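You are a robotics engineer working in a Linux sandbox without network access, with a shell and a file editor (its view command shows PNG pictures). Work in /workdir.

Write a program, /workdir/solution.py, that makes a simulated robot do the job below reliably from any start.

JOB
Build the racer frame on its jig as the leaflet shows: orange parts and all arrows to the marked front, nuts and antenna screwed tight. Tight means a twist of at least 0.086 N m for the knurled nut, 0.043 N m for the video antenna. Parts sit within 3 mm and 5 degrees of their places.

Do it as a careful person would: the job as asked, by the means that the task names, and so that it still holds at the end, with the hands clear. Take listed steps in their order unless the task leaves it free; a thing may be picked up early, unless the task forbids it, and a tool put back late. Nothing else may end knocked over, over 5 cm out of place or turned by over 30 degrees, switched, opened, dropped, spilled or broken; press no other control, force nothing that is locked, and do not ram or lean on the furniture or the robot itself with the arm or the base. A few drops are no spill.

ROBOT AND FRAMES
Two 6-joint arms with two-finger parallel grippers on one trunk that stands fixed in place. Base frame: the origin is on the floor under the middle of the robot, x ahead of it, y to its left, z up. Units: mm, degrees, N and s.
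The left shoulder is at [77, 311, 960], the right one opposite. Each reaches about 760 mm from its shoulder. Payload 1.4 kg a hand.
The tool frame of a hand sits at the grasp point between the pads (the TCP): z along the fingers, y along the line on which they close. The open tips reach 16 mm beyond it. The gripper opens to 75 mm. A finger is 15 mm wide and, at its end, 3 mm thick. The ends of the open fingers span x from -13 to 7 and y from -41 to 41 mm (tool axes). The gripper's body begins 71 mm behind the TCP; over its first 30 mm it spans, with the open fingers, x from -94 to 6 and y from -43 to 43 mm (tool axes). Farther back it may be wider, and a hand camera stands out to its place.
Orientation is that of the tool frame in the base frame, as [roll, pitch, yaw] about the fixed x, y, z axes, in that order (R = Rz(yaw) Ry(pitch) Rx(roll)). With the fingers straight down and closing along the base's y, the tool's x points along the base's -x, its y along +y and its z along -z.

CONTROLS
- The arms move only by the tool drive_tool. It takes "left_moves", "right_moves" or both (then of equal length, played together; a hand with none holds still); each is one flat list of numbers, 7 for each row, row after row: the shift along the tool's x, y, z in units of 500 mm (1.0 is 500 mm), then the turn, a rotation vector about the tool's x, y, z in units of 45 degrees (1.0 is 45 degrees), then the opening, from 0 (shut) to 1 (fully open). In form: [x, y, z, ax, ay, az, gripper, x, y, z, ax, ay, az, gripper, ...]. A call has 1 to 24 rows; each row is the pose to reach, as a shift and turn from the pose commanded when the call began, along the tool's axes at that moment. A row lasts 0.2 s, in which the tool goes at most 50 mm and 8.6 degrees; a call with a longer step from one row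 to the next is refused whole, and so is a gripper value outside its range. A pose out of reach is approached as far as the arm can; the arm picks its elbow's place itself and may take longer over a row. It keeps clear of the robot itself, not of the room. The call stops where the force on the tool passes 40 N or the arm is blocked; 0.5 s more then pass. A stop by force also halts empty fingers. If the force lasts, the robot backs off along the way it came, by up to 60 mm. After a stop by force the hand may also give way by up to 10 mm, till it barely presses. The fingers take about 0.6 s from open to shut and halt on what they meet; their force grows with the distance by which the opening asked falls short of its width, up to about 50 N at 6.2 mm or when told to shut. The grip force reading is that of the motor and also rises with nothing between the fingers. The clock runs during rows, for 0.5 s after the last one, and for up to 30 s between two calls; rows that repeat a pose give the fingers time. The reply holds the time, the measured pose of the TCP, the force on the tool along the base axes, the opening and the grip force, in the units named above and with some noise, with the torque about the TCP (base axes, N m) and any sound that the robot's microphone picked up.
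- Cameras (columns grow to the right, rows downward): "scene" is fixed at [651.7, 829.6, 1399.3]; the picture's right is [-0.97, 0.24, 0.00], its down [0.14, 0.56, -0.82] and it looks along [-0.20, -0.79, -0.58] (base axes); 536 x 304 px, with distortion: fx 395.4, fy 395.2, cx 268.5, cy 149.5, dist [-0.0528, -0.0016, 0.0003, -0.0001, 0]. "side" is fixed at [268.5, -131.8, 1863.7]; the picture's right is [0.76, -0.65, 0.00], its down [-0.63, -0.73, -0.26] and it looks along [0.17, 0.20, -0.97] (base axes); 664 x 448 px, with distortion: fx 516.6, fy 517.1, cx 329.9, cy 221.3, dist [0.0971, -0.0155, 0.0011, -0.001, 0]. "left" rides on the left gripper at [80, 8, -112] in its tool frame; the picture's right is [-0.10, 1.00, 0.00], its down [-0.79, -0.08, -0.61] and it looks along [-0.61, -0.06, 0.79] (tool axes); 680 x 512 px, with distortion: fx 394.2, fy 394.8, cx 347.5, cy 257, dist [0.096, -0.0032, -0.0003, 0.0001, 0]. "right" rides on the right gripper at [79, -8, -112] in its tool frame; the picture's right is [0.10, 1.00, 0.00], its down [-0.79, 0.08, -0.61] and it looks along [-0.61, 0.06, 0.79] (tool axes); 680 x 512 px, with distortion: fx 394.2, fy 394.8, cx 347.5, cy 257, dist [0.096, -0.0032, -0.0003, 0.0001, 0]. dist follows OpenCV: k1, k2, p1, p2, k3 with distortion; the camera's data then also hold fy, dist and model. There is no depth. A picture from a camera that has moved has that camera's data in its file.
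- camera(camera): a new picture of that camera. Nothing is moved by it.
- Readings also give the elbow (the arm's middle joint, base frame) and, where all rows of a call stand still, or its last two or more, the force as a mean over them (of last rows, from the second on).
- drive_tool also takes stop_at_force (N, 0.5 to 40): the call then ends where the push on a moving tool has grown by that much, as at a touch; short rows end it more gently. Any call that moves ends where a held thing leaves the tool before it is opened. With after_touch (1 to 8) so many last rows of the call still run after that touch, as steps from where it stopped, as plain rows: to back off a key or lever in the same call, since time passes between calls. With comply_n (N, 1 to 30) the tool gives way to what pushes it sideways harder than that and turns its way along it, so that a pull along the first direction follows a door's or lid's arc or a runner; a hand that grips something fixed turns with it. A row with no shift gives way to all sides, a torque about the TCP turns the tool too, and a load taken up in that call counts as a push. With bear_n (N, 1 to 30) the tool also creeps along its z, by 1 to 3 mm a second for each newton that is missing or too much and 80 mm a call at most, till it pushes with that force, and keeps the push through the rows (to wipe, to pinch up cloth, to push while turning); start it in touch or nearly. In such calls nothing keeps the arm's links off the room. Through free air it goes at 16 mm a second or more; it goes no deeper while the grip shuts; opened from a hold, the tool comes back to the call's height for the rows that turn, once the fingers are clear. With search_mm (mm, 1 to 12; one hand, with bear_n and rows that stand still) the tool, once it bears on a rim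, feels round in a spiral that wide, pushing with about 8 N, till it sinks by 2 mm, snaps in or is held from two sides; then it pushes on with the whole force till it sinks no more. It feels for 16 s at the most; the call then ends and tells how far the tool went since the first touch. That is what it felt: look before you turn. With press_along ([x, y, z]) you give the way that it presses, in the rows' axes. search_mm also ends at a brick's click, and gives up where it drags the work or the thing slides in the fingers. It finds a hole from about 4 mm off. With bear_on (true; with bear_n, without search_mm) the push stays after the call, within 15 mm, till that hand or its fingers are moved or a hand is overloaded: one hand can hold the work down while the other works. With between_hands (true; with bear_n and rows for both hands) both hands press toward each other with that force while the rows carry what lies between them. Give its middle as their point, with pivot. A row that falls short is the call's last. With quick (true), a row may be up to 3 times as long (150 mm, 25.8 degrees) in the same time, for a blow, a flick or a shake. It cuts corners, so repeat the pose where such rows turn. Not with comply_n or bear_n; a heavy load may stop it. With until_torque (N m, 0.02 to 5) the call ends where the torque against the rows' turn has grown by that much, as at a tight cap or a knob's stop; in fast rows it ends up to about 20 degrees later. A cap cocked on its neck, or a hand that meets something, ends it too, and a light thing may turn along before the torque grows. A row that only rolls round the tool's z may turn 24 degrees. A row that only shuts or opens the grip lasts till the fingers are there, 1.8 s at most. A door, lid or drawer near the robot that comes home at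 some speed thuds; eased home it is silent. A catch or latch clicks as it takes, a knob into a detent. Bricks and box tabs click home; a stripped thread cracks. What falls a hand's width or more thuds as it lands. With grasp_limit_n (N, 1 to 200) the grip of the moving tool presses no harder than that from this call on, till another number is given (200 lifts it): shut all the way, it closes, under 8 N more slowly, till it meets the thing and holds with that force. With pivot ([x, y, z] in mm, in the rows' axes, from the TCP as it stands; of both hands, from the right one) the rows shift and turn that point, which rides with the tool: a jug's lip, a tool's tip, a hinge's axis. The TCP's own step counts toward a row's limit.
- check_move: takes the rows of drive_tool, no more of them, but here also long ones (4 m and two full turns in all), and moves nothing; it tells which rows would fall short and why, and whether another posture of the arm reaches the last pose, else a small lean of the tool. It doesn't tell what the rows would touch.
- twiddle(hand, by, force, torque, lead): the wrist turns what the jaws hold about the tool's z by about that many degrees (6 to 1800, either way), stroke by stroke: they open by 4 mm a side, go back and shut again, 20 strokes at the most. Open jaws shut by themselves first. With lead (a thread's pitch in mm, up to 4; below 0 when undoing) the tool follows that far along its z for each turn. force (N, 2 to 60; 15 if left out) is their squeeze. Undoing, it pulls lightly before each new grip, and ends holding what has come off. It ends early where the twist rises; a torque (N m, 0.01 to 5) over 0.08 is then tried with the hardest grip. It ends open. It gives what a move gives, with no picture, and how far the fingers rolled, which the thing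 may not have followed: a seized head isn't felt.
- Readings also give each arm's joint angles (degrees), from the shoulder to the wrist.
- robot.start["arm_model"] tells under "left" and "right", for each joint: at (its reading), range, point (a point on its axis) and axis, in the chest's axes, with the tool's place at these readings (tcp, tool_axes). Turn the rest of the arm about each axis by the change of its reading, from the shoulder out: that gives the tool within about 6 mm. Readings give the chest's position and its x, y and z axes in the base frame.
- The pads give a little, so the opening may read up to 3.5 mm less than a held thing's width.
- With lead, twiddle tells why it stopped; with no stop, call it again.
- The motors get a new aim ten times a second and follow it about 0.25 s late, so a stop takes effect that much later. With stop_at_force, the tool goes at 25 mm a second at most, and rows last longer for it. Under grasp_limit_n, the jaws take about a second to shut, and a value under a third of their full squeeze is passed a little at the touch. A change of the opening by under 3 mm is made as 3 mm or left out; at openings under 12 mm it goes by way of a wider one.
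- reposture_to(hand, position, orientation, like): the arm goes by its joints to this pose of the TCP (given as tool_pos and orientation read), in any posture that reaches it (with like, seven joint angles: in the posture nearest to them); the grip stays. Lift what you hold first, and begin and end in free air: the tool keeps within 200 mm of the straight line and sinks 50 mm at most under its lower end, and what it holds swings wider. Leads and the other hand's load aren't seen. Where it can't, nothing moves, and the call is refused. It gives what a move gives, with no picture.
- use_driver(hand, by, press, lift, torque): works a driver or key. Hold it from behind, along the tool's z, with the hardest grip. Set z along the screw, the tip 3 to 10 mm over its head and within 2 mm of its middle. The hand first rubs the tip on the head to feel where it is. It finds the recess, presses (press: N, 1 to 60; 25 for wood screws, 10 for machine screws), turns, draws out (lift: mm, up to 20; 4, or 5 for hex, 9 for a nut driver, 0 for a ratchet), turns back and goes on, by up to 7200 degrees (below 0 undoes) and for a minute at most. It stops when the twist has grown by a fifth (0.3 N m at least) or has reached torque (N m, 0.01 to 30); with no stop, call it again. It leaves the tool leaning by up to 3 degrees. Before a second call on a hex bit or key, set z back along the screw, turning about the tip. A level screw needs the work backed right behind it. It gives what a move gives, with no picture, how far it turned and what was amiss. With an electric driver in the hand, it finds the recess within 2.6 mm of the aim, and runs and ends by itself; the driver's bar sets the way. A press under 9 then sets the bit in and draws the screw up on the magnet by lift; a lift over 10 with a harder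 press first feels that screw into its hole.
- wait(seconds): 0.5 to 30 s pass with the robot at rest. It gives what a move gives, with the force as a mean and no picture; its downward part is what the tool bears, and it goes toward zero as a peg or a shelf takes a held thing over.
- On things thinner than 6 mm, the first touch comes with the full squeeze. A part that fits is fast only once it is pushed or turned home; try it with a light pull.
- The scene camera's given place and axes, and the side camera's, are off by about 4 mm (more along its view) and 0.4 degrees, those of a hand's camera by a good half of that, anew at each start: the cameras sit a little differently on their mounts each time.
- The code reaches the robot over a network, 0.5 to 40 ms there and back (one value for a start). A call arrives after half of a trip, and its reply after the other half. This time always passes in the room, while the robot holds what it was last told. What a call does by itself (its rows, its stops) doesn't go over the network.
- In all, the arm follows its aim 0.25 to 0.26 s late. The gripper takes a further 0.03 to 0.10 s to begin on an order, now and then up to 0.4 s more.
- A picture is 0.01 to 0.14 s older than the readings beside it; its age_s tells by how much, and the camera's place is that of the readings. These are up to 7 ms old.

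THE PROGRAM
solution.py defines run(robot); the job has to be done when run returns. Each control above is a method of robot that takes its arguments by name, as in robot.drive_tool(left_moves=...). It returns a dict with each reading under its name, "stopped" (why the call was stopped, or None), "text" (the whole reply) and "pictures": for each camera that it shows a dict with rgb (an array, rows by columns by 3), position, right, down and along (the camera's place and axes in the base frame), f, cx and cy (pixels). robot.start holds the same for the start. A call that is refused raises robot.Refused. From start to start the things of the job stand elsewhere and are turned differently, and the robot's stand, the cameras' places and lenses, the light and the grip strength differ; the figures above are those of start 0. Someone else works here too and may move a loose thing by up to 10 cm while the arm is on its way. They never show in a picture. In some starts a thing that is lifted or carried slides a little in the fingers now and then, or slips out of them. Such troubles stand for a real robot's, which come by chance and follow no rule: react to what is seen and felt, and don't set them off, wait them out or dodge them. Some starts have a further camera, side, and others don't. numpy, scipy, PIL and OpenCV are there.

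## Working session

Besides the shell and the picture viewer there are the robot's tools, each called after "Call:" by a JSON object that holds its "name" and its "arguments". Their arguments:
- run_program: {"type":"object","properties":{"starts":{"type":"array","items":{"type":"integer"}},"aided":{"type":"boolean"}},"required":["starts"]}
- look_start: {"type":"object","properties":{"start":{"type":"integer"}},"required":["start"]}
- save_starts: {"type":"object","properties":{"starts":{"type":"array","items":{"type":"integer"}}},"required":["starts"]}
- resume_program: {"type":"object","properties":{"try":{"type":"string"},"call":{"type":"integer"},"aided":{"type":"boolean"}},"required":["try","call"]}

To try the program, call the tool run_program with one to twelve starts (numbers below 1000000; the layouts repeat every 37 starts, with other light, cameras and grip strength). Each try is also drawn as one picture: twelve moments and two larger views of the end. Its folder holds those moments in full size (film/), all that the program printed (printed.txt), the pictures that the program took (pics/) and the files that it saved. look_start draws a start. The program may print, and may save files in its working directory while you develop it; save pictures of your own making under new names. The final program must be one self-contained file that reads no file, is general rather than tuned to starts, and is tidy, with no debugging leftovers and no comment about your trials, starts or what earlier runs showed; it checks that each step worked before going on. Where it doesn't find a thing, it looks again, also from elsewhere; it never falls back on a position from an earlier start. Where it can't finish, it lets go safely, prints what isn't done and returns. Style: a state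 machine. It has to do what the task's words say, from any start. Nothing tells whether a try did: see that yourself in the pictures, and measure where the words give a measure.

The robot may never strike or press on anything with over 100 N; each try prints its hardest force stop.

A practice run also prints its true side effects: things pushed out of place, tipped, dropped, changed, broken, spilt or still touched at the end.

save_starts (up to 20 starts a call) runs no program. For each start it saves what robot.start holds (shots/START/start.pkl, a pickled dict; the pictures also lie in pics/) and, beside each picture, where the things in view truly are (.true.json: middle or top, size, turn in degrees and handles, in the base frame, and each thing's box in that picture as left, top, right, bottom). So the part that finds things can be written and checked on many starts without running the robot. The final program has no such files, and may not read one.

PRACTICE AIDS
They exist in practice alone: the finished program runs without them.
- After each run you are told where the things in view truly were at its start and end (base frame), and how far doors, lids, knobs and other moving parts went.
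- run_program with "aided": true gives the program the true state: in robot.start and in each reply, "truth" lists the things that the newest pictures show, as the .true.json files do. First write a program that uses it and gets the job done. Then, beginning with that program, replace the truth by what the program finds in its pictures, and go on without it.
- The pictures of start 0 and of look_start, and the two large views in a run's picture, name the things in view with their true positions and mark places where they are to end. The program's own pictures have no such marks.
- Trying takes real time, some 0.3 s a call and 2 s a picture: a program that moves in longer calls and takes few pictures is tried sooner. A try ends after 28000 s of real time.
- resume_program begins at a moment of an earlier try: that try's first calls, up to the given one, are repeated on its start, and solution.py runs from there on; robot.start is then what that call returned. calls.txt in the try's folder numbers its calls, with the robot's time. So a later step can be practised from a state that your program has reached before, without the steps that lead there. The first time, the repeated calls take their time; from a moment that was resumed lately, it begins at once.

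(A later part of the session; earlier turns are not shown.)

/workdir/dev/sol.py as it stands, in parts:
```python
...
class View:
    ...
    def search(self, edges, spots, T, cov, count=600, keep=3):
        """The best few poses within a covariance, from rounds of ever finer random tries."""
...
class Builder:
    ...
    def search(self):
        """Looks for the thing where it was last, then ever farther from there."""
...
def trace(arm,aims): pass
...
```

```bash
cd /workdir; cat dev/tr.py; ls dev; python3 - <<'EOF'
import json,numpy as np
np.set_printoptions(precision=2,suppress=True,linewidth=200)
for l in open('runs/026_start37/trace.txt'):
    c,h,aims,rd,F,T,t,held=json.loads(l)
    if 651<=c<=659 or 671<=c<=681:
        a=np.degrees(aims);r=np.degrees(rd)
        print(c,h[0],len(a)-1,f'{t:.1f}','move',a[-1]-a[0],'err',r-a[-1],'q',a[-1].round(0))
EOF
```

```text
import json,sys,numpy as np
np.set_printoptions(precision=2,suppress=True,linewidth=200,floatmode='fixed',sign=' ')
a,b=int(sys.argv[2]),int(sys.argv[3]);prev=None
for l in open(f'/workdir/runs/{sys.argv[1]}/trace.txt'):
    c,h,aims,read,F,Tq,t,held=json.loads(l);aims=np.degrees(aims);read=np.degrees(read)
    if a<=c<=b and (len(sys.argv)<5 or h[0]==sys.argv[4]):
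        print(c,h[0],f'{len(aims)-1:2d} daim',aims[-1]-aims[0],'dread',read-(prev if prev is not None else read),'err',read-aims[-1])
        prev=read
__pycache__
an_glide.py
an_glide2.py
an_glide3.py
ba.py
base0.py
build.py
cfg.json
dry.py
ed.py
eng.py
fake.py
fr.py
fr2.py
g.sh
hook.py
hy.py
kin0.py
lib0.py
m.py
mont.py
note.py
origins.json
poses.pkl
poses2.pkl
rect0.py
rp.py
s.sh
sol.py
summ.py
t1.py
t10.py
t11.py
t2.py
t20.py
t21.py
t22.py
t23.py
t24.py
t25.py
t26.py
t27.py
t28.py
t3.py
t30.py
t31.py
t32.py
t33.py
t34.py
t35.py
t4.py
t40.py
t41.py
t42.py
t5.py
t50.py
t51.py
t52.py
t6.py
t7.py
t8.py
t9.py
tools.py
tr.py
watch.sh
x_body.py
x_ctl.py
x_ctl2.py
x_glide.py
x_nut.py
x_nut2.py
x_p.py
x_reach.py
x_why.py
651 l 2 692.9 move [-0.04 -0.25  0.13 -0.05  0.06  0.15] err [ 0.17  0.46 -0.23  0.09 -0.08 -0.1 ] q [-35.  68.  44.  39.  48.  61.]
652 l 10 695.4 move [  21.65    1.62   -3.07    2.89 -100.14 -118.81] err [ 0.15 -0.36 -0.92 -1.33  0.58 -0.28] q [-13.  70.  41.  42. -52. -58.]
653 l 9 697.9 move [-21.65  -1.6    3.1   -2.92 100.14 118.81] err [ 0.24 -0.71  1.35 -0.88 -0.31 -0.61] q [-35.  68.  44.  39.  48.  61.]
654 l 2 698.9 move [-0.03  0.7  -1.04  0.71  0.09  0.29] err [ 0.27 -0.14 -0.5   0.17 -0.35 -0.2 ] q [-35.  69.  43.  40.  49.  61.]
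655 l 2 699.8 move [-0.04 -0.    0.77 -0.4   0.08 -0.07] err [ 0.23  0.09 -1.34  1.   -0.28 -0.11] q [-35.  69.  43.  40.  49.  61.]
656 l 2 700.7 move [ 0.01 -0.07  0.63 -0.55 -0.01 -0.1 ] err [ 0.22  0.12 -0.37  0.49 -0.29 -0.16] q [-35.  69.  44.  39.  49.  61.]
657 l 10 703.8 move [  21.67    1.29   -3.13    2.8  -100.02 -118.9 ] err [ 0.22 -0.62  1.21 -1.78  0.83  0.24] q [-13.  70.  41.  42. -51. -58.]
658 l 9 706.4 move [-21.65  -1.28   2.56  -2.54 100.02 118.89] err [ 0.23  0.09 -0.12 -0.05 -0.24 -0.3 ] q [-35.  69.  44.  39.  49.  61.]
659 l 10 707.9 move [  21.65    1.18   -2.48    2.53 -100.04 -118.82] err [-14.91 -21.71  47.65 -54.16  67.06  71.99] q [-13.  70.  41.  42. -51. -58.]
671 l 2 724.7 move [ 0.01 -0.19 -0.25  0.42  0.02  0.07] err [ 0.17  0.47  0.09 -0.25 -0.43 -0.38] q [-35.  69.  42.  40.  49.  61.]
672 l 10 727.4 move [  21.56    0.62   -1.84    1.66 -100.04 -118.55] err [-0.11 -0.65  0.71 -2.31  1.01  0.25] q [-13.  70.  40.  42. -51. -58.]
673 l 9 730.0 move [-21.57  -0.79   1.53  -1.37 100.09 118.62] err [ 0.03 -0.38  0.83 -0.48  0.05 -0.02] q [-35.  69.  42.  41.  49.  61.]
674 l 2 730.9 move [ 0.07  0.34 -0.35  0.11 -0.23 -0.15] err [ 0.01 -0.55  0.54 -0.47  0.2   0.13] q [-35.  69.  42.  41.  49.  61.]
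675 l 2 731.8 move [ 0.05  0.28  0.15 -0.09 -0.22 -0.19] err [-0.   -0.28 -0.01  0.05  0.25 -0.1 ] q [-35.  69.  42.  41.  48.  61.]
676 l 10 734.5 move [  21.53    1.87   -3.58    3.05  -99.82 -118.76] err [ 0.07 -1.32  0.92 -2.05 -0.02 -0.02] q [-13.  71.  38.  44. -51. -58.]
677 l 9 737.2 move [-21.53  -1.85   3.6   -3.08  99.82 118.76] err [ 0.23 -0.19  0.29 -0.53 -0.17 -0.23] q [-35.  69.  42.  41.  48.  61.]
678 l 10 740.1 move [  21.46    1.47   -2.92    2.67  -99.72 -118.65] err [-0.05 -1.16  0.51 -2.48 -0.01 -0.09] q [-13.  71.  39.  43. -51. -58.]
679 l 9 742.4 move [-21.55  -1.52   2.97  -2.58  99.83 118.77] err [ 0.12 -0.72  1.75 -1.33 -0.1  -0.26] q [-35.  69.  42.  41.  48.  61.]
680 l 2 743.3 move [ 0.01  0.25 -0.75  0.48  0.02  0.07] err [ 0.12 -0.66  1.28 -1.28 -0.22 -0.39] q [-35.  70.  41.  41.  48.  61.]
681 l 10 744.6 move [  21.52    1.38   -2.6     2.2   -99.85 -118.72] err [-20.63  -9.98  21.09 -20.43  96.02 106.55] q [-13.  71.  39.  43. -51. -58.]
```

```bash
cd /workdir; cat > dev/an_st.py <<'EOF'
import re,glob,numpy as np,sys
np.set_printoptions(precision=1,suppress=True,linewidth=200)
for d in sorted(glob.glob(f'/workdir/runs/{sys.argv[1]}_start*')):
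    L=open(d+'/log.txt').read().split('\n');cur=None;R={}
    for i,l in enumerate(L):
        m=re.search(r'NOTE sweep (\w+) y(-?\d+)t(-?\d+) (-?\d+) (-?\d+)',l)
        if m: cur=(m[1][0],int(m[3])//12*12,int(m[4])-int(m[5]));cur=(cur[0],cur[1],cur[2]//30*30);R.setdefault(cur,dict(e=[],b=[],lost=0,fr=[]))
        if cur and 'stroke open' in l and ' off ' in L[i-1]:
            R[cur]['e'].append([float(x) for x in re.search(r'off \[(.*?)\]',L[i-1])[1].split()])
            if ' off ' in L[i+1]: R[cur]['b'].append([float(x) for x in re.search(r'off \[(.*?)\]',L[i+1])[1].split()])
        if cur and 'TROUBLE' in l and ('not turn' in l or 'lost' in l): R[cur]['lost']+=1
        if cur and '  height' in l: R[cur]['fr'].append([float(x) for x in re.search(r'frame \[(.*?)\]',l)[1].split()])
    for k,r in R.items():
        if r['e']: print(d[-7:],k,'n',len(r['e']),'lost',r['lost'],'end',np.mean(r['e'],0),np.std(r['e'],0),'back',np.mean(r['b'],0),np.std(r['b'],0),'frame max',np.abs(r['fr']).max(0))
EOF
python3 dev/an_st.py 026; head -30 dev/an_glide3.py
```

```text
start37 ('l', 48, 120) n 16 lost 8 end [ 8.7 -2.2 10.7] [2.8 1.5 4.7] back [-0.2  0.3  0.1] [0.9 0.6 2.7] frame max [0.6 0.8 0.4 0.3 0.2 0.3]
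start37 ('r', 60, 90) n 5 lost 10 end [ 0.5  0.2 -1.3] [0.6 0.2 0.3] back [ 0.7 -0.4  2.2] [1.2 0.3 2.2] frame max [0.6 1.1 0.3 0.2 0.2 0.5]
start38 ('r', 12, 150) n 7 lost 7 end [ 0.4  0.3 -0.8] [0.5 0.4 1.3] back [0.7 0.5 1.5] [0.6 0.9 1. ] frame max [0.4 0.6 0.3 0.2 0.4 0.3]
start38 ('r', 24, 150) n 2 lost 3 end [ 1.4 -0.5  1.2] [0.1 0.5 0.7] back [1.1 0.9 1.6] [0.8 0.6 1. ] frame max [0.1 0.5 0.3 0.1 0.3 0.2]
start40 ('l', 48, 120) n 21 lost 8 end [ 3.7 -3.   7.1] [ 6.1  5.  11.9] back [-6.1  1.9  4.3] [14.4  8.9 12.4] frame max [0.8 1.3 0.5 0.3 0.2 0.4]
start40 ('r', 48, 120) n 5 lost 2 end [3.9 1.1 3.9] [4.  1.3 2.6] back [6.3 3.1 7.3] [6.  2.2 1.7] frame max [1.  1.7 1.2 1.4 0.4 0.2]
start40 ('l', 48, 90) n 3 lost 3 end [-1.2 -1.9 -1. ] [0.7 0.9 1.2] back [ 0.   0.8 -0.5] [0.3 0.5 0.8] frame max [26.9 24.2  1.9  0.6  1.3 21.8]
start42 ('r', 48, 120) n 7 lost 6 end [-13.  -11.  -15.1] [2.  4.7 2.2] back [-6.3 -1.7 -8. ] [2.6 1.4 3.2] frame max [2.7 1.2 1.5 0.6 0.2 1.1]
start42 ('r', 48, 90) n 18 lost 4 end [-0.  -0.1  2.9] [5.5 1.2 7.1] back [-2.4 -0.9 -4.6] [2.7 1.1 4.1] frame max [5.  1.7 2.2 0.9 0.5 0.7]
start43 ('r', 48, 120) n 15 lost 4 end [ 0.7  0.5 -1.4] [0.6 0.8 1.2] back [ 0.3 -0.   0.6] [1.4 0.8 2.2] frame max [1.  1.2 0.7 0.1 0.1 0.4]
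start43 ('r', 36, 150) n 11 lost 10 end [ 0.1 -0.2 -2. ] [0.4 0.4 0.7] back [1.1 0.6 2.3] [1.1 0.7 2. ] frame max [0.5 0.6 0.5 0.4 0.1 0.8]
start47 ('r', 48, 90) n 18 lost 7 end [ 0.1  0.4 -1.3] [0.7 0.6 0.9] back [ 0.6 -0.   1.3] [1.4 0.7 2.4] frame max [0.7 0.4 0.6 0.2 0.1 0.3]
start47 ('r', 48, 120) n 23 lost 16 end [-0.1  0.1 -1.7] [0.5 0.7 1.2] back [1.2 0.2 2.4] [1.2 0.5 2.4] frame max [0.8 0.6 0.7 0.4 0.3 0.3]
start47 ('r', 36, 120) n 8 lost 0 end [ 0.6 -0.5 -0.5] [0.3 0.5 0.7] back [-0.1  0.  -0.2] [0.7 0.6 1. ] frame max [0.3 0.7 0.3 0.2 0.2 0.3]
start47 ('r', 24, 150) n 6 lost 8 end [ 0.8 -0.2 -0.5] [0.2 0.3 1.2] back [-0.7  0.4  0.4] [0.4 0.6 1.1] frame max [0.5 0.8 0.4 0.3 0.3 0.3]
start47 ('r', 36, 150) n 4 lost 1 end [-0.6 -0.3 -0.6] [0.5 0.4 1.1] back [1.6 0.2 2.6] [0.5 0.8 0.8] frame max [0.3 0.5 0.3 0.3 0.2 0.3]
start47 ('r', 60, 90) n 5 lost 0 end [-0.3 -0.6  0.8] [0.9 0.6 3.1] back [-0.8  0.  -0.4] [1.2 0.5 3.2] frame max [3.3 0.5 0.8 0.2 0.2 0.7]
start53 ('l', 12, 210) n 7 lost 6 end [ 1.1  0.5 -0.7] [0.9 0.7 1.4] back [ 0.6 -0.3 -0.2] [1.2 1.  1. ] frame max [0.6 0.5 0.4 0.5 0.3 0.3]
start53 ('r', 0, 210) n 8 lost 3 end [ 0.2  0.1 -0.2] [0.5 0.6 1.1] back [-0.6 -0.2 -1.8] [0.8 0.7 1.8] frame max [0.8 0.6 0.3 0.2 0.6 0.3]
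start53 ('l', 0, 240) n 7 lost 10 end [ 0.2  0.8 -0.7] [0.8 0.5 0.6] back [-0.7  0.3 -2.5] [0.8 1.3 1.7] frame max [0.5 0.7 0.2 0.3 0.3 0.3]
start58 ('l', 0, 210) n 8 lost 0 end [ 0.3  0.1 -0.4] [1.  0.5 1.1] back [-0.1 -0.1 -0.5] [0.6 0.4 1.6] frame max [0.5 0.8 0.3 0.3 0.3 0.2]
start68 ('l', 48, 120) n 35 lost 9 end [ 0.7 -1.7  1.2] [ 5.4  4.4 10.3] back [-3.5  0.9  1.9] [12.8  6.8 10.6] frame max [2.5 0.8 1.5 0.4 0.2 0.8]
start68 ('l', 12, 210) n 9 lost 10 end [ 0.5  0.4 -1.1] [0.5 0.5 0.6] back [-0.1 -0.2 -0.6] [0.7 0.7 1.1] frame max [0.7 0.7 0.3 0.5 0.6 0.4]
start71 ('r', 0, 210) n 8 lost 1 end [-0.1  0.6  0.4] [0.2 0.5 1.3] back [-0.1  0.  -0.9] [0.8 0.6 2.1] frame max [0.3 0.6 0.4 0.4 0.3 0.5]
start71 ('r', 0, 240) n 23 lost 13 end [-0.4  0.3 -0.6] [0.3 0.7 0.5] back [-0.5 -0.4 -2.1] [0.6 1.2 2. ] frame max [0.7 0.9 0.9 0.6 0.7 0.6]
start71 ('r', 12, 210) n 10 lost 0 end [-0.3  0.6 -0.9] [0.5 0.6 0.9] back [0.1 0.2 0.2] [0.4 0.4 1.6] frame max [0.4 0.5 0.1 0.2 0.4 0.6]
import pickle,glob,numpy as np,sys
sys.path.insert(0,'/workdir/dev')
from sol import *
np.set_printoptions(precision=2,suppress=True,linewidth=170)
tilts={420:10,500:22,570:33}
rows=[]
for f in glob.glob('runs/025_*/glide.pkl'):
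    L=pickle.load(open(f,'rb'))
    for hand in ('left','right'):
      for dist in tilts:
        T=hand_pose((dist,0,-110),0,tilts[dist]);q=backward(T)[0];P=T[:3,:3]@forward(q)[1][:3]*DEG
        seq=[(m,r) for m,d,h,r in L if h==hand and d==dist]
        allerr=np.vstack([r[:,6:] for m,r in seq])
        for m,r in seq:
            if m in 'A':
                e=r[:,6:]@P.T   # cartesian lag
                rows.append((e[-1],e[-2],e[:-1].mean(0),allerr.mean(0)@P.T,dist))
for ax,n in ((0,'radial'),(1,'side'),(2,'z')):
    y=np.array([r[0][ax] for r in rows]);X=np.array([[1,r[1][ax],r[2][ax],r[3][ax]] for r in rows])
    for cols in ([0],[0,1],[0,2],[0,1,2],[0,3],[0,1,2,3]):
        w=np.linalg.lstsq(X[:,cols],y,rcond=None)[0];print(n,cols,w,'sd',(y-X[:,cols]@w).std().round(2))
```

```bash
cd /workdir; for s in 47 71; do echo == $s; grep "NOTE tighten\|NOTE screwed\|SEATED video\|SEATED knur.*first" runs/026_start$s/log.txt | cut -c1-120 | uniq -f2 | tail -40; done
```

```text
== 47
[797 973] NOTE tighten False after 98.83 TRUE z799 y-2 t0 arms 1 0 -2 1
[801 979] NOTE tighten True after 23.71 TRUE z799 y-15 t0 arms 1 1 -2 1
[806 986] NOTE tighten True after 26.39 TRUE z799 y-19 t0 arms 0 1 -1 1
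[808 988] NOTE screwed 2 -0.33
[1023 1326] NOTE tighten True after 48.78 TRUE z799 y-132 t0 arms 1 1 -2 1
[1027 1330] NOTE tighten True after 7.07 TRUE z799 y-134 t0 arms 1 1 -2 1
[1029 1332] NOTE screwed 2 -0.12
[1225 1674] NOTE tighten False after 98.84 TRUE z799 y-120 t0 arms 1 0 -2 0
[1228 1678] NOTE tighten True after 13.70 TRUE z799 y-126 t0 arms 1 1 -1 1
[1231 1682] NOTE tighten True after 14.59 TRUE z799 y-127 t0 arms 1 1 -1 1
[1233 1684] NOTE screwed 2 0.04
[1494 2042] NOTE tighten True after 81.72 TRUE z799 y77 t0 arms 1 0 -2 0
[1497 2045] NOTE tighten True after 2.80 TRUE z799 y71 t0 arms 1 0 -2 0
[1499 2047] NOTE screwed 2 -0.22
[1558 2135] SEATED video antenna [ 0.27  0.41  3.26  0.37 -0.34 -2.71] frame [-0.05  0.06  0.03  0.16 -0.18 -0.41] 0.72
[1584 2182] NOTE tighten True after 43.76 TRUE z822 y-136 t0 arms 1 0 -2 0
[1590 2191] NOTE tighten True after 44.10 TRUE z822 y179 t0 arms 1 0 -2 0
[1592 2194] NOTE screwed 2 1.14
== 71
[552 713] NOTE tighten False after 99.21 TRUE z799 y156 t0 arms 0 -1 0 -1
[555 722] NOTE tighten False after 99.03 TRUE z799 y67 t0 arms 0 -2 0 -1
[558 731] NOTE tighten True after 58.31 TRUE z799 y20 t0 arms 0 -2 0 0
[561 735] NOTE tighten True after 13.58 TRUE z799 y19 t0 arms 0 -2 1 0
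[563 738] NOTE screwed 2 -0.32
[655 931] NOTE tighten False after 99.39 TRUE z799 y66 t0 arms 0 -2 0 -1
[658 939] NOTE tighten False after 99.49 TRUE z799 y-30 t0 arms 0 -2 0 -1
[661 948] NOTE tighten False after 99.60 TRUE z799 y-129 t0 arms 0 -2 0 -1
[664 956] NOTE tighten True after 56.67 TRUE z799 y174 t0 arms 1 -2 0 0
[667 960] NOTE tighten True after 1.92 TRUE z799 y168 t0 arms 1 -2 0 0
[669 962] NOTE screwed 2 0.16
[826 1258] NOTE tighten True after 13.98 TRUE z799 y-152 t0 arms 0 -2 0 -1
[829 1262] NOTE tighten True after 14.99 TRUE z799 y-152 t0 arms 1 -2 1 0
[831 1265] NOTE screwed 2 -0.18
[975 1570] NOTE tighten True after 20.29 TRUE z799 y175 t0 arms 1 -2 0 0
[980 1575] NOTE tighten True after 2.96 TRUE z799 y169 t0 arms 1 -2 0 0
[982 1578] NOTE screwed 2 0.14
[1031 1642] SEATED video antenna [0.22 0.3  3.18 0.73 0.22 0.51] frame [-0.73 -0.29 -0.18  0.1   0.03 -0.47] 0.73
[1069 1749] NOTE tighten True after 0.62 TRUE z821 y-134 t0 arms 0 -2 0 -1
[1072 1752] NOTE tighten True after 3.36 TRUE z821 y-133 t0 arms 0 -2 0 -1
[1074 1755] NOTE screwed 2 0.40
```

```bash
cd /workdir; for s in 54 66; do grep -n "PLAN top\|TROUBLE\|NOTE\|found top\|gone top\|gone arm" runs/026_start$s/log.txt | cut -c1-150 | tail -n +1 | head -24; echo; done; grep -n "PLAN knur\|TROUBLE\|NOTE\|found knur\|gone knur" runs/026_start58/log.txt | cut -c1-150 | head -70 | tail -52
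```

```text
14:[4 12]   found top plate [  55.09 -266.93    8.11] yaw -179.98 lean 0.24 share 0.87 0.57 1.00 dist 318.83
871:[447 493] PLAN top plate cost 1.2 right G[-2.   0.  12.6] y0t18 open 55 > y-0t18 seat rel 0.0
876:[450 499]   gone top plate
877:[450 499]   found top plate [  54.96 -266.91    8.08] yaw -0.02 lean 0.47 share 0.84 0.59 1.00 dist 173.24
881:[451 500] PLAN top plate cost 0.4 right G[-2.   0.  12.6] y-0t18 open 55 > y-0t18 seat rel 0.0
886:[453 502]   gone top plate
894:[456 504]   found top plate [  54.89 -267.07    8.24] yaw 0.01 lean 0.22 share 0.86 0.58 1.00 dist 265.36
898:[456 504] PLAN top plate cost 1.2 right G[-2.   0.  12.6] y0t18 open 55 > y-0t18 seat rel 0.0
903:[458 507]   gone top plate
911:[461 510]   found top plate [  54.95 -267.16    8.21] yaw 0.05 lean 0.23 share 0.86 0.57 1.00 dist 252.48
915:[461 510] PLAN top plate cost 0.5 right G[-2.   0.  12.6] y0t18 open 55 > y-0t18 seat rel 0.0
931:[472 521]   gone top plate
939:[475 524]   found top plate [  54.83 -267.28    8.3 ] yaw -0.00 lean 0.26 share 0.89 0.59 1.00 dist 235.33
943:[475 524] PLAN top plate cost 0.5 right G[-2.   0.  12.6] y-0t18 open 55 > y-0t18 seat rel 0.0
958:[485 534]   gone top plate
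966:[488 538]   found top plate [  54.81 -267.19    8.27] yaw -179.97 lean 0.26 share 0.87 0.54 1.00 dist 238.35
970:[488 538] PLAN top plate cost 0.5 right G[-2.   0.  12.6] y0t18 open 55 > y-0t18 seat rel 0.0
979:[493 544]   gone top plate
987:[496 547]   found top plate [  54.76 -267.28    8.29] yaw -179.98 lean 0.19 share 0.86 0.55 1.00 dist 251.76
991:[496 547] PLAN top plate cost 0.5 right G[-2.   0.  12.6] y0t18 open 55 > y-0t18 seat rel 0.0
999:[500 551]   gone top plate
1007:[503 554]   found top plate [  54.92 -267.1     8.21] yaw 0.03 lean 0.11 share 0.86 0.54 1.00 dist 268.26
1011:[503 554] PLAN top plate cost 1.2 right G[-2.   0.  12.6] y0t18 open 55 > y-0t18 seat rel 0.0
1020:[508 559]   gone top plate

16:[5 14]   found top plate [  54.66 -266.79    8.11] yaw 179.98 lean 0.13 share 0.79 1.00 1.00 dist 319.95
860:[442 512] PLAN top plate cost 1.2 right G[-2.   0.  12.6] y-0t18 open 55 > y0t18 seat rel 0.0
869:[448 522]   gone top plate
877:[451 526]   found top plate [  54.74 -266.94    8.18] yaw -179.94 lean 0.08 share 0.79 1.00 1.00 dist 271.27
881:[451 526] PLAN top plate cost 1.2 right G[-2.   0.  12.6] y0t18 open 55 > y0t18 seat rel 0.0
890:[456 532]   gone top plate
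898:[459 536]   found top plate [  54.76 -267.02    8.24] yaw 0.06 lean 0.07 share 0.79 1.00 1.00 dist 272.46
902:[459 536] PLAN top plate cost 1.2 right G[-2.   0.  12.6] y0t18 open 55 > y0t18 seat rel 0.0
910:[463 540]   gone top plate
918:[466 544]   found top plate [  54.7  -266.95    8.31] yaw 0.08 lean 0.02 share 0.78 1.00 1.00 dist 223.58
922:[466 544] PLAN top plate cost 0.5 right G[-2.   0.  12.6] y0t18 open 55 > y0t18 seat rel 0.0
937:[476 554]   gone top plate
945:[479 558]   found top plate [  54.8  -266.88    8.21] yaw -179.90 lean 0.10 share 0.76 1.00 1.00 dist 230.78
949:[479 558] PLAN top plate cost 0.5 right G[-2.   0.  12.6] y0t18 open 55 > y0t18 seat rel 0.0
958:[484 564]   gone top plate
966:[487 567]   found top plate [  54.72 -267.05    8.22] yaw -179.99 lean 0.07 share 0.77 1.00 1.00 dist 244.91
970:[487 567] PLAN top plate cost 0.5 right G[-2.   0.  12.6] y0t18 open 55 > y0t18 seat rel 0.0
978:[491 572]   gone top plate
986:[494 576]   found top plate [  54.73 -266.87    8.19] yaw 0.08 lean 0.09 share 0.77 1.00 1.00 dist 275.03
990:[494 576] PLAN top plate cost 1.2 right G[-2.   0.  12.6] y0t18 open 55 > y0t18 seat rel 0.0
1006:[505 587]   gone top plate
1014:[508 591]   found top plate [  54.72 -266.93    8.22] yaw -179.99 lean 0.07 share 0.77 1.00 1.00 dist 250.73
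1018:[508 591] PLAN top plate cost 0.5 right G[-2.   0.  12.6] y0t18 open 55 > y0t18 seat rel 0.0
1026:[512 596]   gone top plate

23:[7 17]   found knurled nut [-134.07  -70.08   -0.04] yaw 0.41 lean 0.04 share 1.00 0.89 1.00 dist 373.19
40:[13 32]   found knurled nut [-147.28   89.06   -0.  ] yaw 0.23 lean 0.03 share 1.00 0.69 1.00 dist 292.53
41:[13 32]   found knurled nut [-145.26   27.14   -0.04] yaw -2.04 lean 0.02 share 0.88 0.76 1.00 dist 295.86
42:[13 32]   found knurled nut [-129.29   -3.8    -0.03] yaw 1.78 lean 0.02 share 0.83 0.81 1.00 dist 308.73
945:[482 499] PLAN knurled nut cost 1.7 left G[-1.7  0.  18.8] y-133t18 open 28 > y-15t18 seat rel 4.3
966:[494 523] PLAN knurled nut cost 1.3 left G[ 1.6  1.6 16.9] held > y-0t18 seat rel 4.3
1029:[527 560] NOTE sweep left y80t6 80 -150
1080:[557 650] NOTE tighten False after 99.21 TRUE z799 y136 t0 arms -1 -2 2 1
1086:[560 658] NOTE tighten False after 99.24 TRUE z799 y47 t0 arms -1 -2 2 1
1094:[563 667] NOTE tighten True after 53.30 TRUE z799 y4 t0 arms -1 -2 2 1
1102:[566 671] NOTE tighten True after 9.84 TRUE z799 y3 t0 arms -1 -2 2 1
1106:[568 673] NOTE screwed 2 -0.19
1110:[568 673] PLAN knurled nut cost 1.8 left G[-2.9  0.  18.8] y-120t23 open 28 > y-30t24 seat rel 4.3
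1130:[580 697] PLAN knurled nut cost 1.3 left G[ 1.6  2.8 17.7] held > y-30t24 seat rel 4.3
1205:[623 759] TROUBLE the knurled nut does not sit on its pins
1211:[625 761] PLAN knurled nut cost 4.6 left G[-2.3  0.  20.3] y46t10 open 22 > y-30t24 seat rel 4.3
1243:[648 800] PLAN knurled nut cost 12.3 left G[-0.6  0.7 12. ] held > y-46t27 @0,130
1248:[649 808] TROUBLE the hand was stopped on its way
1255:[651 809] PLAN knurled nut cost 23.3 left G[ 2.5  4.7 12.6] held > y-18t26 @0,130
1270:[661 830] PLAN knurled nut cost 1.9 left G[-1.7  0.  18.8] y0t35 open 28 > y-30t18 seat rel 4.3
1285:[670 843] TROUBLE the knurled nut is not rightly between the fingers
1291:[672 845] PLAN knurled nut cost 2.2 left G[-1.7  0.  18.8] y-30t38 open 28 > y-30t18 seat rel 4.3
1300:[675 849] PLAN knurled nut cost 2.4 left G[-0.9  0.  20.3] y-47t37 open 28 > y-30t18 seat rel 4.3
1311:[680 855] PLAN knurled nut cost 1.9 left G[-1.7  0.  18.8] y-55t36 open 28 > y-30t18 seat rel 4.3
1329:[689 865] PLAN knurled nut cost 1.5 left G[ 0.2  1.8 19.5] held > y-30t15 seat rel 4.3
1564:[809 954] TROUBLE the knurled nut does not go onto its pins
1572:[812 956] PLAN knurled nut cost 5.3 left G[-6.5  4.9 16.9] held > y-13t32 seat rel 4.3
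1878:[982 1080] TROUBLE the knurled nut does not go onto its pins
1886:[985 1081] PLAN knurled nut cost 5.4 left G[-6.4  4.5 16.7] held > y-13t32 seat rel 4.3
2128:[1111 1172] TROUBLE the knurled nut does not go onto its pins
2136:[1114 1173] PLAN knurled nut cost 5.6 left G[-6.4  4.3 16.5] held > y-13t32 seat rel 4.3
2415:[1265 1288] TROUBLE the knurled nut does not go onto its pins
2423:[1268 1289] PLAN knurled nut cost 5.5 left G[-6.6  4.8 16.8] held > y-13t31 seat rel 4.3
2717:[1426 1402] TROUBLE the knurled nut does not go onto its pins
2725:[1429 1404] PLAN knurled nut cost 5.5 left G[-6.7  4.8 16.8] held > y-13t31 seat rel 4.3
3029:[1593 1514] TROUBLE the knurled nut does not go onto its pins
3037:[1596 1515] PLAN knurled nut cost 5.5 left G[-6.7  4.7 16.8] held > y-13t31 seat rel 4.3
3325:[1751 1617] TROUBLE the knurled nut does not go onto its pins
```

```bash
cd /workdir; sed -n 872,905p runs/026_start54/log.txt | cut -c1-220 | sed 's/  */ /g' | grep -v "off\|route\|STATE\|TRUTH"; cat dev/rp.py dev/t50.py; cat src/30_vision.py | sed -n 1,330p
```

```text
[450 499] look right board 0.73 149 moved [ 0.15 -0.09 0.36 -0.01 0.07 0.03] top p:0.84/0.5/503
[450 499] gone top plate
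[450 499] found top plate [ 54.96 -266.91 8.08] yaw -0.02 lean 0.47 share 0.84 0.59 1.00 dist 173.24
[450 499] film 182
[451 500] PLAN top plate cost 0.4 right G[-2. 0. 12.6] y-0t18 open 55 > y-0t18 seat rel 0.0
[453 502] look right board 0.74 149 moved [-0.16 0.51 -0.1 -0.05 0.01 -0.02] top p:0.85/0.5/500
[453 502] gone top plate
[453 502] film 183
[456 504] look right board 0.63 285 moved [-0.24 -0.64 0.02 0.12 -0.04 0.05] blue :0.00/0.0/247
[456 504] found top plate [ 54.89 -267.07 8.24] yaw 0.01 lean 0.22 share 0.86 0.58 1.00 dist 265.36
[456 504] film 184
[456 504] PLAN top plate cost 1.2 right G[-2. 0. 12.6] y0t18 open 55 > y-0t18 seat rel 0.0
[458 507] look right board 0.76 142 moved [ 0.22 1.42 -0.07 -0.1 0.06 0. ] top p:0.86/0.6/505
[458 507] gone top plate
[458 507] film 185
"""replay of saved looks"""
import sys,glob,pickle,io,zlib,types,os,time
import numpy as np
src=open('/workdir/dev/sol.py').read()+open('/workdir/dev/hook.py').read().replace('World.look=look','').replace('def checkpoint','def _checkpoint')
exec(compile(src,'sol','exec'),globals())
from rect0 import origin
_K=all_kinds()
class NoRobot:
    def camera(s,camera): return {'pictures':{camera:s.pic[camera]}}
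def rundir(r): return (glob.glob(f'/workdir/runs/{r}') or glob.glob(f'/workdir/runs/{r}*'))[0]
def load_look(r,n):
    b,pic,truth=pickle.load(open(f'{rundir(r)}/l{n:03d}.pkl','rb'));pic={k:{**p,'rgb':cv2.imdecode(p['rgb'],1)} for k,p in pic.items()}
    u=U(io.BytesIO(zlib.decompress(b)));u.robot=NoRobot();u.robot.pic=pic;u.robot.truth=truth;u.kinds=_K
    w,arm,wanted=u.load();w.board=board_shape();return w,arm,wanted
def load_ck(r,n):
    u=U(open(f'{rundir(r)}/ck{n:04d}.pkl','rb'));u.robot=NoRobot();u.kinds=_K;return u.load()[0]
from rp import *
NOTE['print']=0
_n=note
def note(*a):
    if 'astray' in a[0] or 'jumped' in a[0] or 'not placed' in a[0]: print(*a)
r=sys.argv[1];ns=sorted(int(f[-7:-4]) for f in glob.glob(rundir(r)+'/l[0-9]*.pkl'))
for n in [n for n in ns if int(sys.argv[2])<=n<=int(sys.argv[3])][::int(sys.argv[4])]:
    w,arms,wanted=load_look(r,n)
    w.built=[w.frame]+[t for t in w.things if t.goal is not None and t.lying and t is not wanted and not t.kind.thread]
    w.frame.kind.holes=np.array([[0,0,19.]])
    before=twist(w.frame.T);t0=time.process_time();fits=w.look(*arms,wanted=wanted)
    print(n,len(arms),'frame',before*[1,1,1,57,57,57],'>',twist(w.frame.T)*[1,1,1,57,57,57],w.sees_frame(fits),f'{time.process_time()-t0:.1f}s',' '.join(f'{t.kind.name[:3]}{g.share:.2f}' for t,g in fits.items() if t.goal is not None))


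# ---------------------------------------------------------------- pictures

def thin(rows, most):
    return rows if len(rows) <= most else rows[np.linspace(0, len(rows) - 1, most).astype(int)]


def colour_maps(rgb):
    """For each colour, how well each pixel's hue and saturation go with it (0 to 255)."""
    hue, saturation, _ = cv2.split(cv2.cvtColor(rgb, cv2.COLOR_RGB2HSV_FULL))
    hues, saturations = (np.arange(256) * 360 / 256 + 30) % 360 - 30, np.arange(256) / 255
    bands = (((10, 16, 27, 32), (0.5, 0.64, 2, 3)), ((190, 203, 232, 242), (0.2, 0.35, 2, 3)),
             ((242, 255, 305, 329), (0.22, 0.36, 2, 3)), ((95, 112, 160, 175), (0.26, 0.38, 2, 3)),
             ((-25, -12, 10, 16), (0.22, 0.42, 2, 3)), ((28, 32, 48, 58), (0.46, 0.6, 2, 3)),
             ((-50, -40, 340, 350), (-2, -1, 0.17, 0.3)), ((-50, -40, 340, 350), (-2, -1, 0.24, 0.38)),
             ((50, 75, 170, 190), (0.06, 0.12, 0.3, 0.4)), ((23, 29, 46, 58), (0.16, 0.26, 0.52, 0.64)))
    maps = []
    for pair in bands:
        tables = (np.interp(x, band, (0, 255, 255, 0)).astype(np.uint8) for x, band in zip((hues, saturations), pair))
        maps.append(cv2.min(*(cv2.LUT(channel, table) for channel, table in zip((hue, saturation), tables))))
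    maps[GREY] = cv2.min(maps[GREY], 255 - maps[MAT])
    return np.array(maps)


class Guess:
    """A pose in the camera's frame, to be fitted to the picture within a doubt (covariance).

    After the fit, share tells how much of its outline the picture shows, tint how well
    the colours agree, and exposed how much of it should be in sight at all.
    """

    def __init__(self, shape, T, doubt):
        self.shape = shape
        self.T = self.prior = T
        self.cov = self.doubt = doubt
        self.edges, self.spots = shape.edges[:0], shape.spots[:0]
        self.share = self.tint = self.exposed = 0.0
        self.evidence = None

    @property
    def quality(self):
        return self.share + 0.4 * self.tint

    def joined(self, others):
        """This guess and some others as one rigid thing."""
        whole = Guess(self.shape, self.T, self.doubt)
        whole.edges = np.vstack([self.edges] + [move_edges(g.edges[::2], inv(self.T) @ g.T) for g in others])
        whole.spots = np.vstack([self.spots] + [move_spots(g.spots[::3], inv(self.T) @ g.T) for g in others])
        return whole


def facing(edges, T):
    """The edge rows of a thing at T (camera frame) that are turned to the camera."""
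    sight = unit(edges[:, :3] - inv(T)[:3, 3])
    front1, front2 = ((sight * edges[:, k:k + 3]).sum(1) < 0 for k in (6, 9))
    keep = np.where(edges[:, 12] > 0, front1 != front2, front1 | front2)
    return edges[keep & (np.abs((sight * edges[:, 3:6]).sum(1)) < 0.985)]


def facing_spots(spots, T):
    return spots[(unit(spots[:, :3] - inv(T)[:3, 3]) * spots[:, 3:6]).sum(1) < -0.12]


class View:
    """One picture with its lens, and the means to find edge models in it."""

    BINS = 8

    def __init__(self, picture):
        self.rgb = np.ascontiguousarray(picture["rgb"])
        self.height, self.width = self.rgb.shape[:2]
        self.focal = np.array([picture["f"], picture.get("fy", picture["f"])])
        self.centre = np.array([picture["cx"], picture["cy"]])
        self.dist = np.asarray(picture.get("dist", np.zeros(5)), float)
        axes = np.column_stack([picture["right"], picture["down"], picture["along"]])
        u, _, vt = np.linalg.svd(axes)
        self.given = pose(picture["position"], u @ vt)
        self.smooth = cv2.GaussianBlur(self.rgb.astype(np.float32), (0, 0), 0.7)
        self.fingers, self.balls = [], np.zeros((0, 4))
        self._maps = {}
        self._colours = None
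        steps = np.linalg.norm(self.smooth[2::3, 2::3] - self.smooth[:-2:3, :-2:3], axis=2)
        self.grain = max(1.0, float(np.percentile(steps, 35)))

    def project(self, points):
        depth = np.maximum(points[..., 2], 1.0)
        x, y = np.clip(points[..., 0] / depth, -2, 2), np.clip(points[..., 1] / depth, -2, 2)
        k1, k2, p1, p2 = self.dist[:4]
        r = x * x + y * y
        gain = 1 + r * (k1 + k2 * r)
        u = x * gain + 2 * p1 * x * y + p2 * (r + 2 * x * x)
        v = y * gain + 2 * p2 * x * y + p1 * (r + 2 * y * y)
        return np.stack([u, v], -1) * self.focal + self.centre

    def rays(self, pixels):
        K = np.array([[self.focal[0], 0, self.centre[0]], [0, self.focal[1], self.centre[1]], [0, 0, 1]])
        flat = cv2.undistortPoints(np.asarray(pixels, float).reshape(-1, 1, 2), K, self.dist)[:, 0]
        return np.column_stack([flat, np.ones(len(flat))])

    def within(self, points, border=4):
        uv = self.project(points)
        return ((points[..., 2] > 30) & (uv[..., 0] > border) & (uv[..., 0] < self.width - border)
                & (uv[..., 1] > border) & (uv[..., 1] < self.height - border))

    def uncovered(self, points, bodies):
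        keep = self.within(points) & ~behind_balls(points, self.balls)
        keep[keep] = ~hidden(points[keep], self.fingers, 0.8)
        keep[keep] = ~hidden(points[keep], bodies)
        return keep

    def sight(self, guess, bodies):
        """Picks the edges and spots of a guess that this picture should show."""
        T = guess.T
        edges, spots = facing(guess.shape.edges, T), facing_spots(guess.shape.spots, T)
        rows = np.vstack([edges[:, :3], spots[:, :3]])
        own = self.within(apply(T, rows))
        if own.any():
            own = ~hidden(apply(T, rows), [(guess.shape, T)])
        keep = own.copy()
        keep[own] = self.uncovered(apply(T, rows[own]), bodies)
        guess.edges, guess.spots = edges[keep[:len(edges)]], spots[keep[len(edges):]]
        guess.exposed = len(guess.edges) / max(1, own[:len(edges)].sum())

    def outline(self, edges, T):
        """Pixels of the edge rows, and their unit normals in the picture."""
        points = apply(T, edges[:, :3])
        uv = self.project(points)
        along = unit(self.project(points + 0.1 * edges[:, 3:6] @ T[:3, :3].T) - uv)
        return uv, along[:, ::-1] * [1, -1]

    def contrast(self, step, brightness):
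        return step / (self.grain + 0.03 * brightness + 1.0)

    def edge_map(self, blur):
        """For each direction, how near each pixel is to such an edge; clutter counts less from afar."""
        if 0 not in self._maps:
            gx, gy = (cv2.Sobel(self.smooth, cv2.CV_32F, *d, scale=0.25) for d in ((1, 0), (0, 1)))
            ones = np.ones((1, 3), np.float32)
            xx, yy, xy = (cv2.transform(g, ones) for g in (gx * gx, gy * gy, gx * gy))
            size, angle = cv2.cartToPolar(xx - yy, 2 * xy)
            strength = self.contrast(np.sqrt(size), cv2.transform(self.smooth, ones / 3))
            strength = np.clip((strength - 1.2) / 3.5, 0, 1)
            maps = [strength * np.clip(np.cos(angle - np.float32(2 * math.pi * k / self.BINS)), 0, 1) ** 2
                    for k in range(self.BINS)]
            self._maps[0] = (255 * np.array(maps)).astype(np.uint8)
        if blur not in self._maps:
            disc = cv2.getStructuringElement(cv2.MORPH_ELLIPSE, (2 * blur - 1,) * 2)
            maps = np.array([cv2.blur(cv2.dilate(m, disc), (2 * blur + 1,) * 2) for m in self._maps[0]])
            if blur > 4:
                maps = np.clip(maps - np.float32(0.7) * maps.mean(0, dtype=np.float32), 0, 255).astype(np.uint8)
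            self._maps[blur] = maps
        return self._maps[blur]

    def lookup(self, maps, layer, uv):
        u = np.clip(uv[..., 0] + 0.5, 0, self.width - 1).astype(np.int32)
        v = np.clip(uv[..., 1] + 0.5, 0, self.height - 1).astype(np.int32)
        return maps[layer, v, u] / np.float32(255)

    def layers(self, edges, T):
        normal = self.outline(edges, T)[1]
        return np.round(np.arctan2(normal[:, 1], normal[:, 0]) / math.pi * self.BINS).astype(int) % self.BINS

    def sweep(self, shape, T, shifts, blur):
        """Agreement with the picture of a thing at T, slid by each of some pixel shifts."""
        edges, spots = thin(facing(shape.edges, T), 110), thin(facing_spots(shape.spots, T), 50)
        at_edges, at_spots = (self.project(apply(T, rows[:, :3])) + shifts[:, None] for rows in (edges, spots))
        return (self.lookup(self.edge_map(blur), self.layers(edges, T), at_edges).mean(1)
                + self.lookup(self.colours(), spots[:, 6].astype(int), at_spots).mean(1))

    def peaks(self, colour, radius, most):
        """The middles of the strongest patches of a colour that are about so many pixels wide."""
        small = cv2.resize(self.colours()[colour], None, fx=0.5, fy=0.5, interpolation=cv2.INTER_AREA)
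        dense = cv2.GaussianBlur(small.astype(np.float32), (0, 0), max(0.7, radius / 4))
        size = 2 * max(1, int(radius / 2)) + 1
        v, u = np.nonzero((dense >= cv2.dilate(dense, np.ones((size, size)))) & (dense > 28))
        order = np.argsort(-dense[v, u])[:400]
        return self.distinct(2.0 * np.column_stack([u, v])[order] + 0.5, np.eye(2), radius, most).reshape(-1, 2)

    def scores(self, edges, spots, T, twists, blur):
        """Agreement with the picture of the poses T * twists."""
        w = twists[:, 3:]
        angle = np.linalg.norm(w, axis=1)[:, None, None] + 1e-9
        K = np.cross(np.eye(3), w[:, None, :]) / angle
        R = (T[:3, :3] @ (np.eye(3) + np.sin(angle) * K + (1 - np.cos(angle)) * K @ K)).astype(np.float32)
        t = apply(T, twists[:, :3]).astype(np.float32)[:, None]

        def pixels(rows):
            return self.project(rows[:, :3].astype(np.float32) @ R.transpose(0, 2, 1) + t)

        score = self.lookup(self.edge_map(blur), self.layers(edges, T), pixels(edges)).mean(1)
        if len(spots):
            tint = self.lookup(self.colours(), spots[:, 6].astype(int), pixels(spots)).mean(1)
            score = score + tint * min(1, 0.15 * blur + 0.2)
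        return score

    def search(self, edges, spots, T, cov, count=600, keep=3):
        """The best few poses within a covariance, from rounds of ever finer random tries."""
        cells = np.column_stack([self.project(apply(T, edges[:, :3])) // 9, self.layers(edges, T) // 2])
        sparse = thin(edges[np.sort(np.unique(cells, axis=0, return_index=True)[1])], 160)
        edges, spots = thin(edges, 160), thin(spots, 60)
        root = np.linalg.cholesky(cov)
        J = self.jacobian(edges, T, None).reshape(-1, 6)
        reach = math.sqrt(np.mean((J @ root) ** 2) * 6)
        precision = J.T @ J / len(J)
        white = RNG.standard_normal((count, 6))
        white[0] = 0
        blurs = [b for b in (16, 8, 4, 2, 1) if b <= max(1, reach / 1.5)]
        for blur in blurs + [1]:
            value = np.concatenate([self.scores(sparse if blur > 4 else edges, spots, T, w @ root.T, blur)
                                    for w in np.array_split(white, 1 + len(white) // 600)])
            order = np.argsort(-value + 0.002 * (white ** 2).sum(1))
            best = self.distinct(white[order], root.T @ precision @ root, blur, 12)
            local = np.linalg.cholesky(np.linalg.inv(4 * np.eye(6) + 3 * root.T @ precision @ root / blur ** 2))
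            white = np.vstack([best, np.repeat(best, 30, 0) + RNG.standard_normal((30 * len(best), 6)) @ local.T])
        return [T @ untwist(root @ w) for w in self.distinct(best, root.T @ precision @ root, 2, keep)]

    @staticmethod
    def distinct(ranked, metric, pixels, most):
        chosen = []
        while len(ranked) and len(chosen) < most:
            chosen.append(ranked[0])
            d = ranked - ranked[0]
            ranked = ranked[((d @ metric) * d).sum(1) > (0.7 * pixels) ** 2]
        return np.array(chosen)

    def jacobian(self, edges, T, normal):
        """Pixel motion of the edge rows for a twist of T: along normals, or both ways."""
        if normal is None:
            return np.stack([self.jacobian(edges, T, np.tile(n, (len(edges), 1))) for n in np.eye(2)], 1)
        p = apply(T, edges[:, :3])
        depth = np.maximum(p[:, 2:], 1.0)
        g = np.column_stack([normal, -(normal * p[:, :2] / depth).sum(1)]) * self.focal[0] / depth @ T[:3, :3]
        return np.column_stack([g, np.cross(edges[:, :3], g)])

    def crossings(self, uv, normal, reach):
        """Where edges cross each normal within reach: offsets, and their strength (0 to 1)."""
        offsets = np.arange(-reach - 2, reach + 3)
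        profile = 0
        for side in (-1.2, 0, 1.2):
            at = (uv + side * normal[:, ::-1] * [1, -1])[:, None] + offsets[:, None] * normal[:, None]
            profile = profile + cv2.remap(self.smooth, at.astype(np.float32), None, cv2.INTER_LINEAR,
                                          borderMode=cv2.BORDER_REPLICATE) / 3
        step = np.linalg.norm(profile[:, 2:] - profile[:, :-2], axis=2)
        a, b, c = step[:, :-2], step[:, 1:-1], step[:, 2:]
        strength = np.clip((self.contrast(b, profile[:, 2:-2].mean(2)) - 1.0) / 3.5, 0, 1)
        strength *= (b >= a) & (b > c)
        return offsets[2:-2] + np.clip((c - a) / (2 * (2 * b - a - c) + 1e-6), -0.5, 0.5), strength

    def matches(self, edges, T, scale):
        """For each edge row: its normal, the way to the likeliest edge, and a weight."""
        uv, normal = self.outline(edges, T)
        offset, strength = self.crossings(uv, normal, int(2 * scale) + 2)
        weight = strength / (1 + (offset / scale) ** 2) ** 2
        i = np.arange(len(uv)), weight.argmax(1)
        offset, weight = offset[i], weight[i]
        if scale < 2 and len(uv) > 4:
            found = uv + offset[:, None] * normal
            rivals = cKDTree(uv).query(found, 4)[1]
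            gaps = np.abs(((found[:, None] - uv[rivals]) * normal[rivals]).sum(2))
            parallel = np.abs((normal[rivals] * normal[:, None]).sum(2)) > 0.97
            close = np.linalg.norm(found[:, None] - uv[rivals], axis=2) < 4
            weight = weight * ~(parallel & close & (gaps < np.abs(offset)[:, None] - 0.4)).any(1)
        return normal, offset, weight

    def refine(self, guess, scales):
        """Moves a guess onto the picture's edges, against its prior."""
        edges = thin(guess.edges, 500)
        if len(edges) < 6:
            return
        stiffness, trust = np.linalg.inv(guess.doubt), 4 / max(2.0, len(edges) / 80)
        for scale in scales:
            normal, offset, weight = self.matches(edges, guess.T, scale)
            strength = weight * (1 + (offset / scale) ** 2) ** 2
            J = self.jacobian(edges, guess.T, normal)
            away, step = twist(inv(guess.prior) @ guess.T), np.zeros(6)
            for _ in range(4):
                weight = trust * strength / (1 + ((offset - J @ step) / scale) ** 2) ** 2
                information = J.T @ (J * weight[:, None])
                step = np.linalg.solve(information + stiffness, J.T @ (weight * offset) - stiffness @ away)
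            guess.T = guess.T @ untwist(step)
        guess.cov = np.linalg.inv(information + stiffness)
        guess.evidence = information, J.T @ (weight * (offset - J @ step))
        guess.share = float(np.mean(np.sqrt(strength) * (np.abs(offset - J @ step) < 1.1)))
        if len(guess.spots):
            uv = self.project(apply(guess.T, guess.spots[:, :3]))
            guess.tint = float(self.lookup(self.colours(), guess.spots[:, 6].astype(int), uv).mean())

    def testimony(self, guess):
        """What a fit tells of its pose (information, pull), allowing for its edges' common bias."""
        points = apply(guess.T, guess.edges[:, :3])
        middle = points.mean(0)
        ray, distance = unit(middle), norm(middle)
        across = unit(np.cross([0, 1, 0], ray))
        axes = np.column_stack([across, np.cross(ray, across), ray])
        size = 1 + np.linalg.det(np.cov((points @ axes[:, :2]).T) + np.eye(2)) ** 0.25
        bias = 0.05 + 0.2 * distance / self.focal[0]
        common = spread(bias * np.array([1, 1, distance / size]), bias / size / DEG * np.array([1.5, 1.5, 0.7]))
        information, pull = (0.5 * part for part in guess.evidence)
        damping = np.linalg.inv(np.eye(6) + information @ carry(common, inv(guess.T) @ pose(middle, axes)))
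        return damping @ information, damping @ pull

    def locate(self, guess, bodies, count=500, keep=2, cov=None):
        """Searches and fits a guess, within its own doubt or another covariance."""
        cov = guess.doubt if cov is None else cov
        if len(guess.edges) < 12:
            return guess
        tries = []
        for T in self.search(guess.edges, guess.spots, guess.T, cov, count, keep):
            trial = Guess(guess.shape, guess.T, cov)
            trial.T, trial.edges, trial.spots, trial.exposed = T, guess.edges, guess.spots, guess.exposed
            if bodies is not None:
                self.sight(trial, bodies)
            self.refine(trial, (2.0, 1.2, 0.8))
            away = twist(inv(trial.prior) @ trial.T)
            tries.append((trial.quality - 0.002 * away @ np.linalg.solve(cov, away), trial))
        return max(tries, key=lambda t: t[0])[1]

    def colours(self):
        if self._colours is None:
            self._colours = colour_maps(self.smooth.astype(np.uint8))
        return self._colours
```

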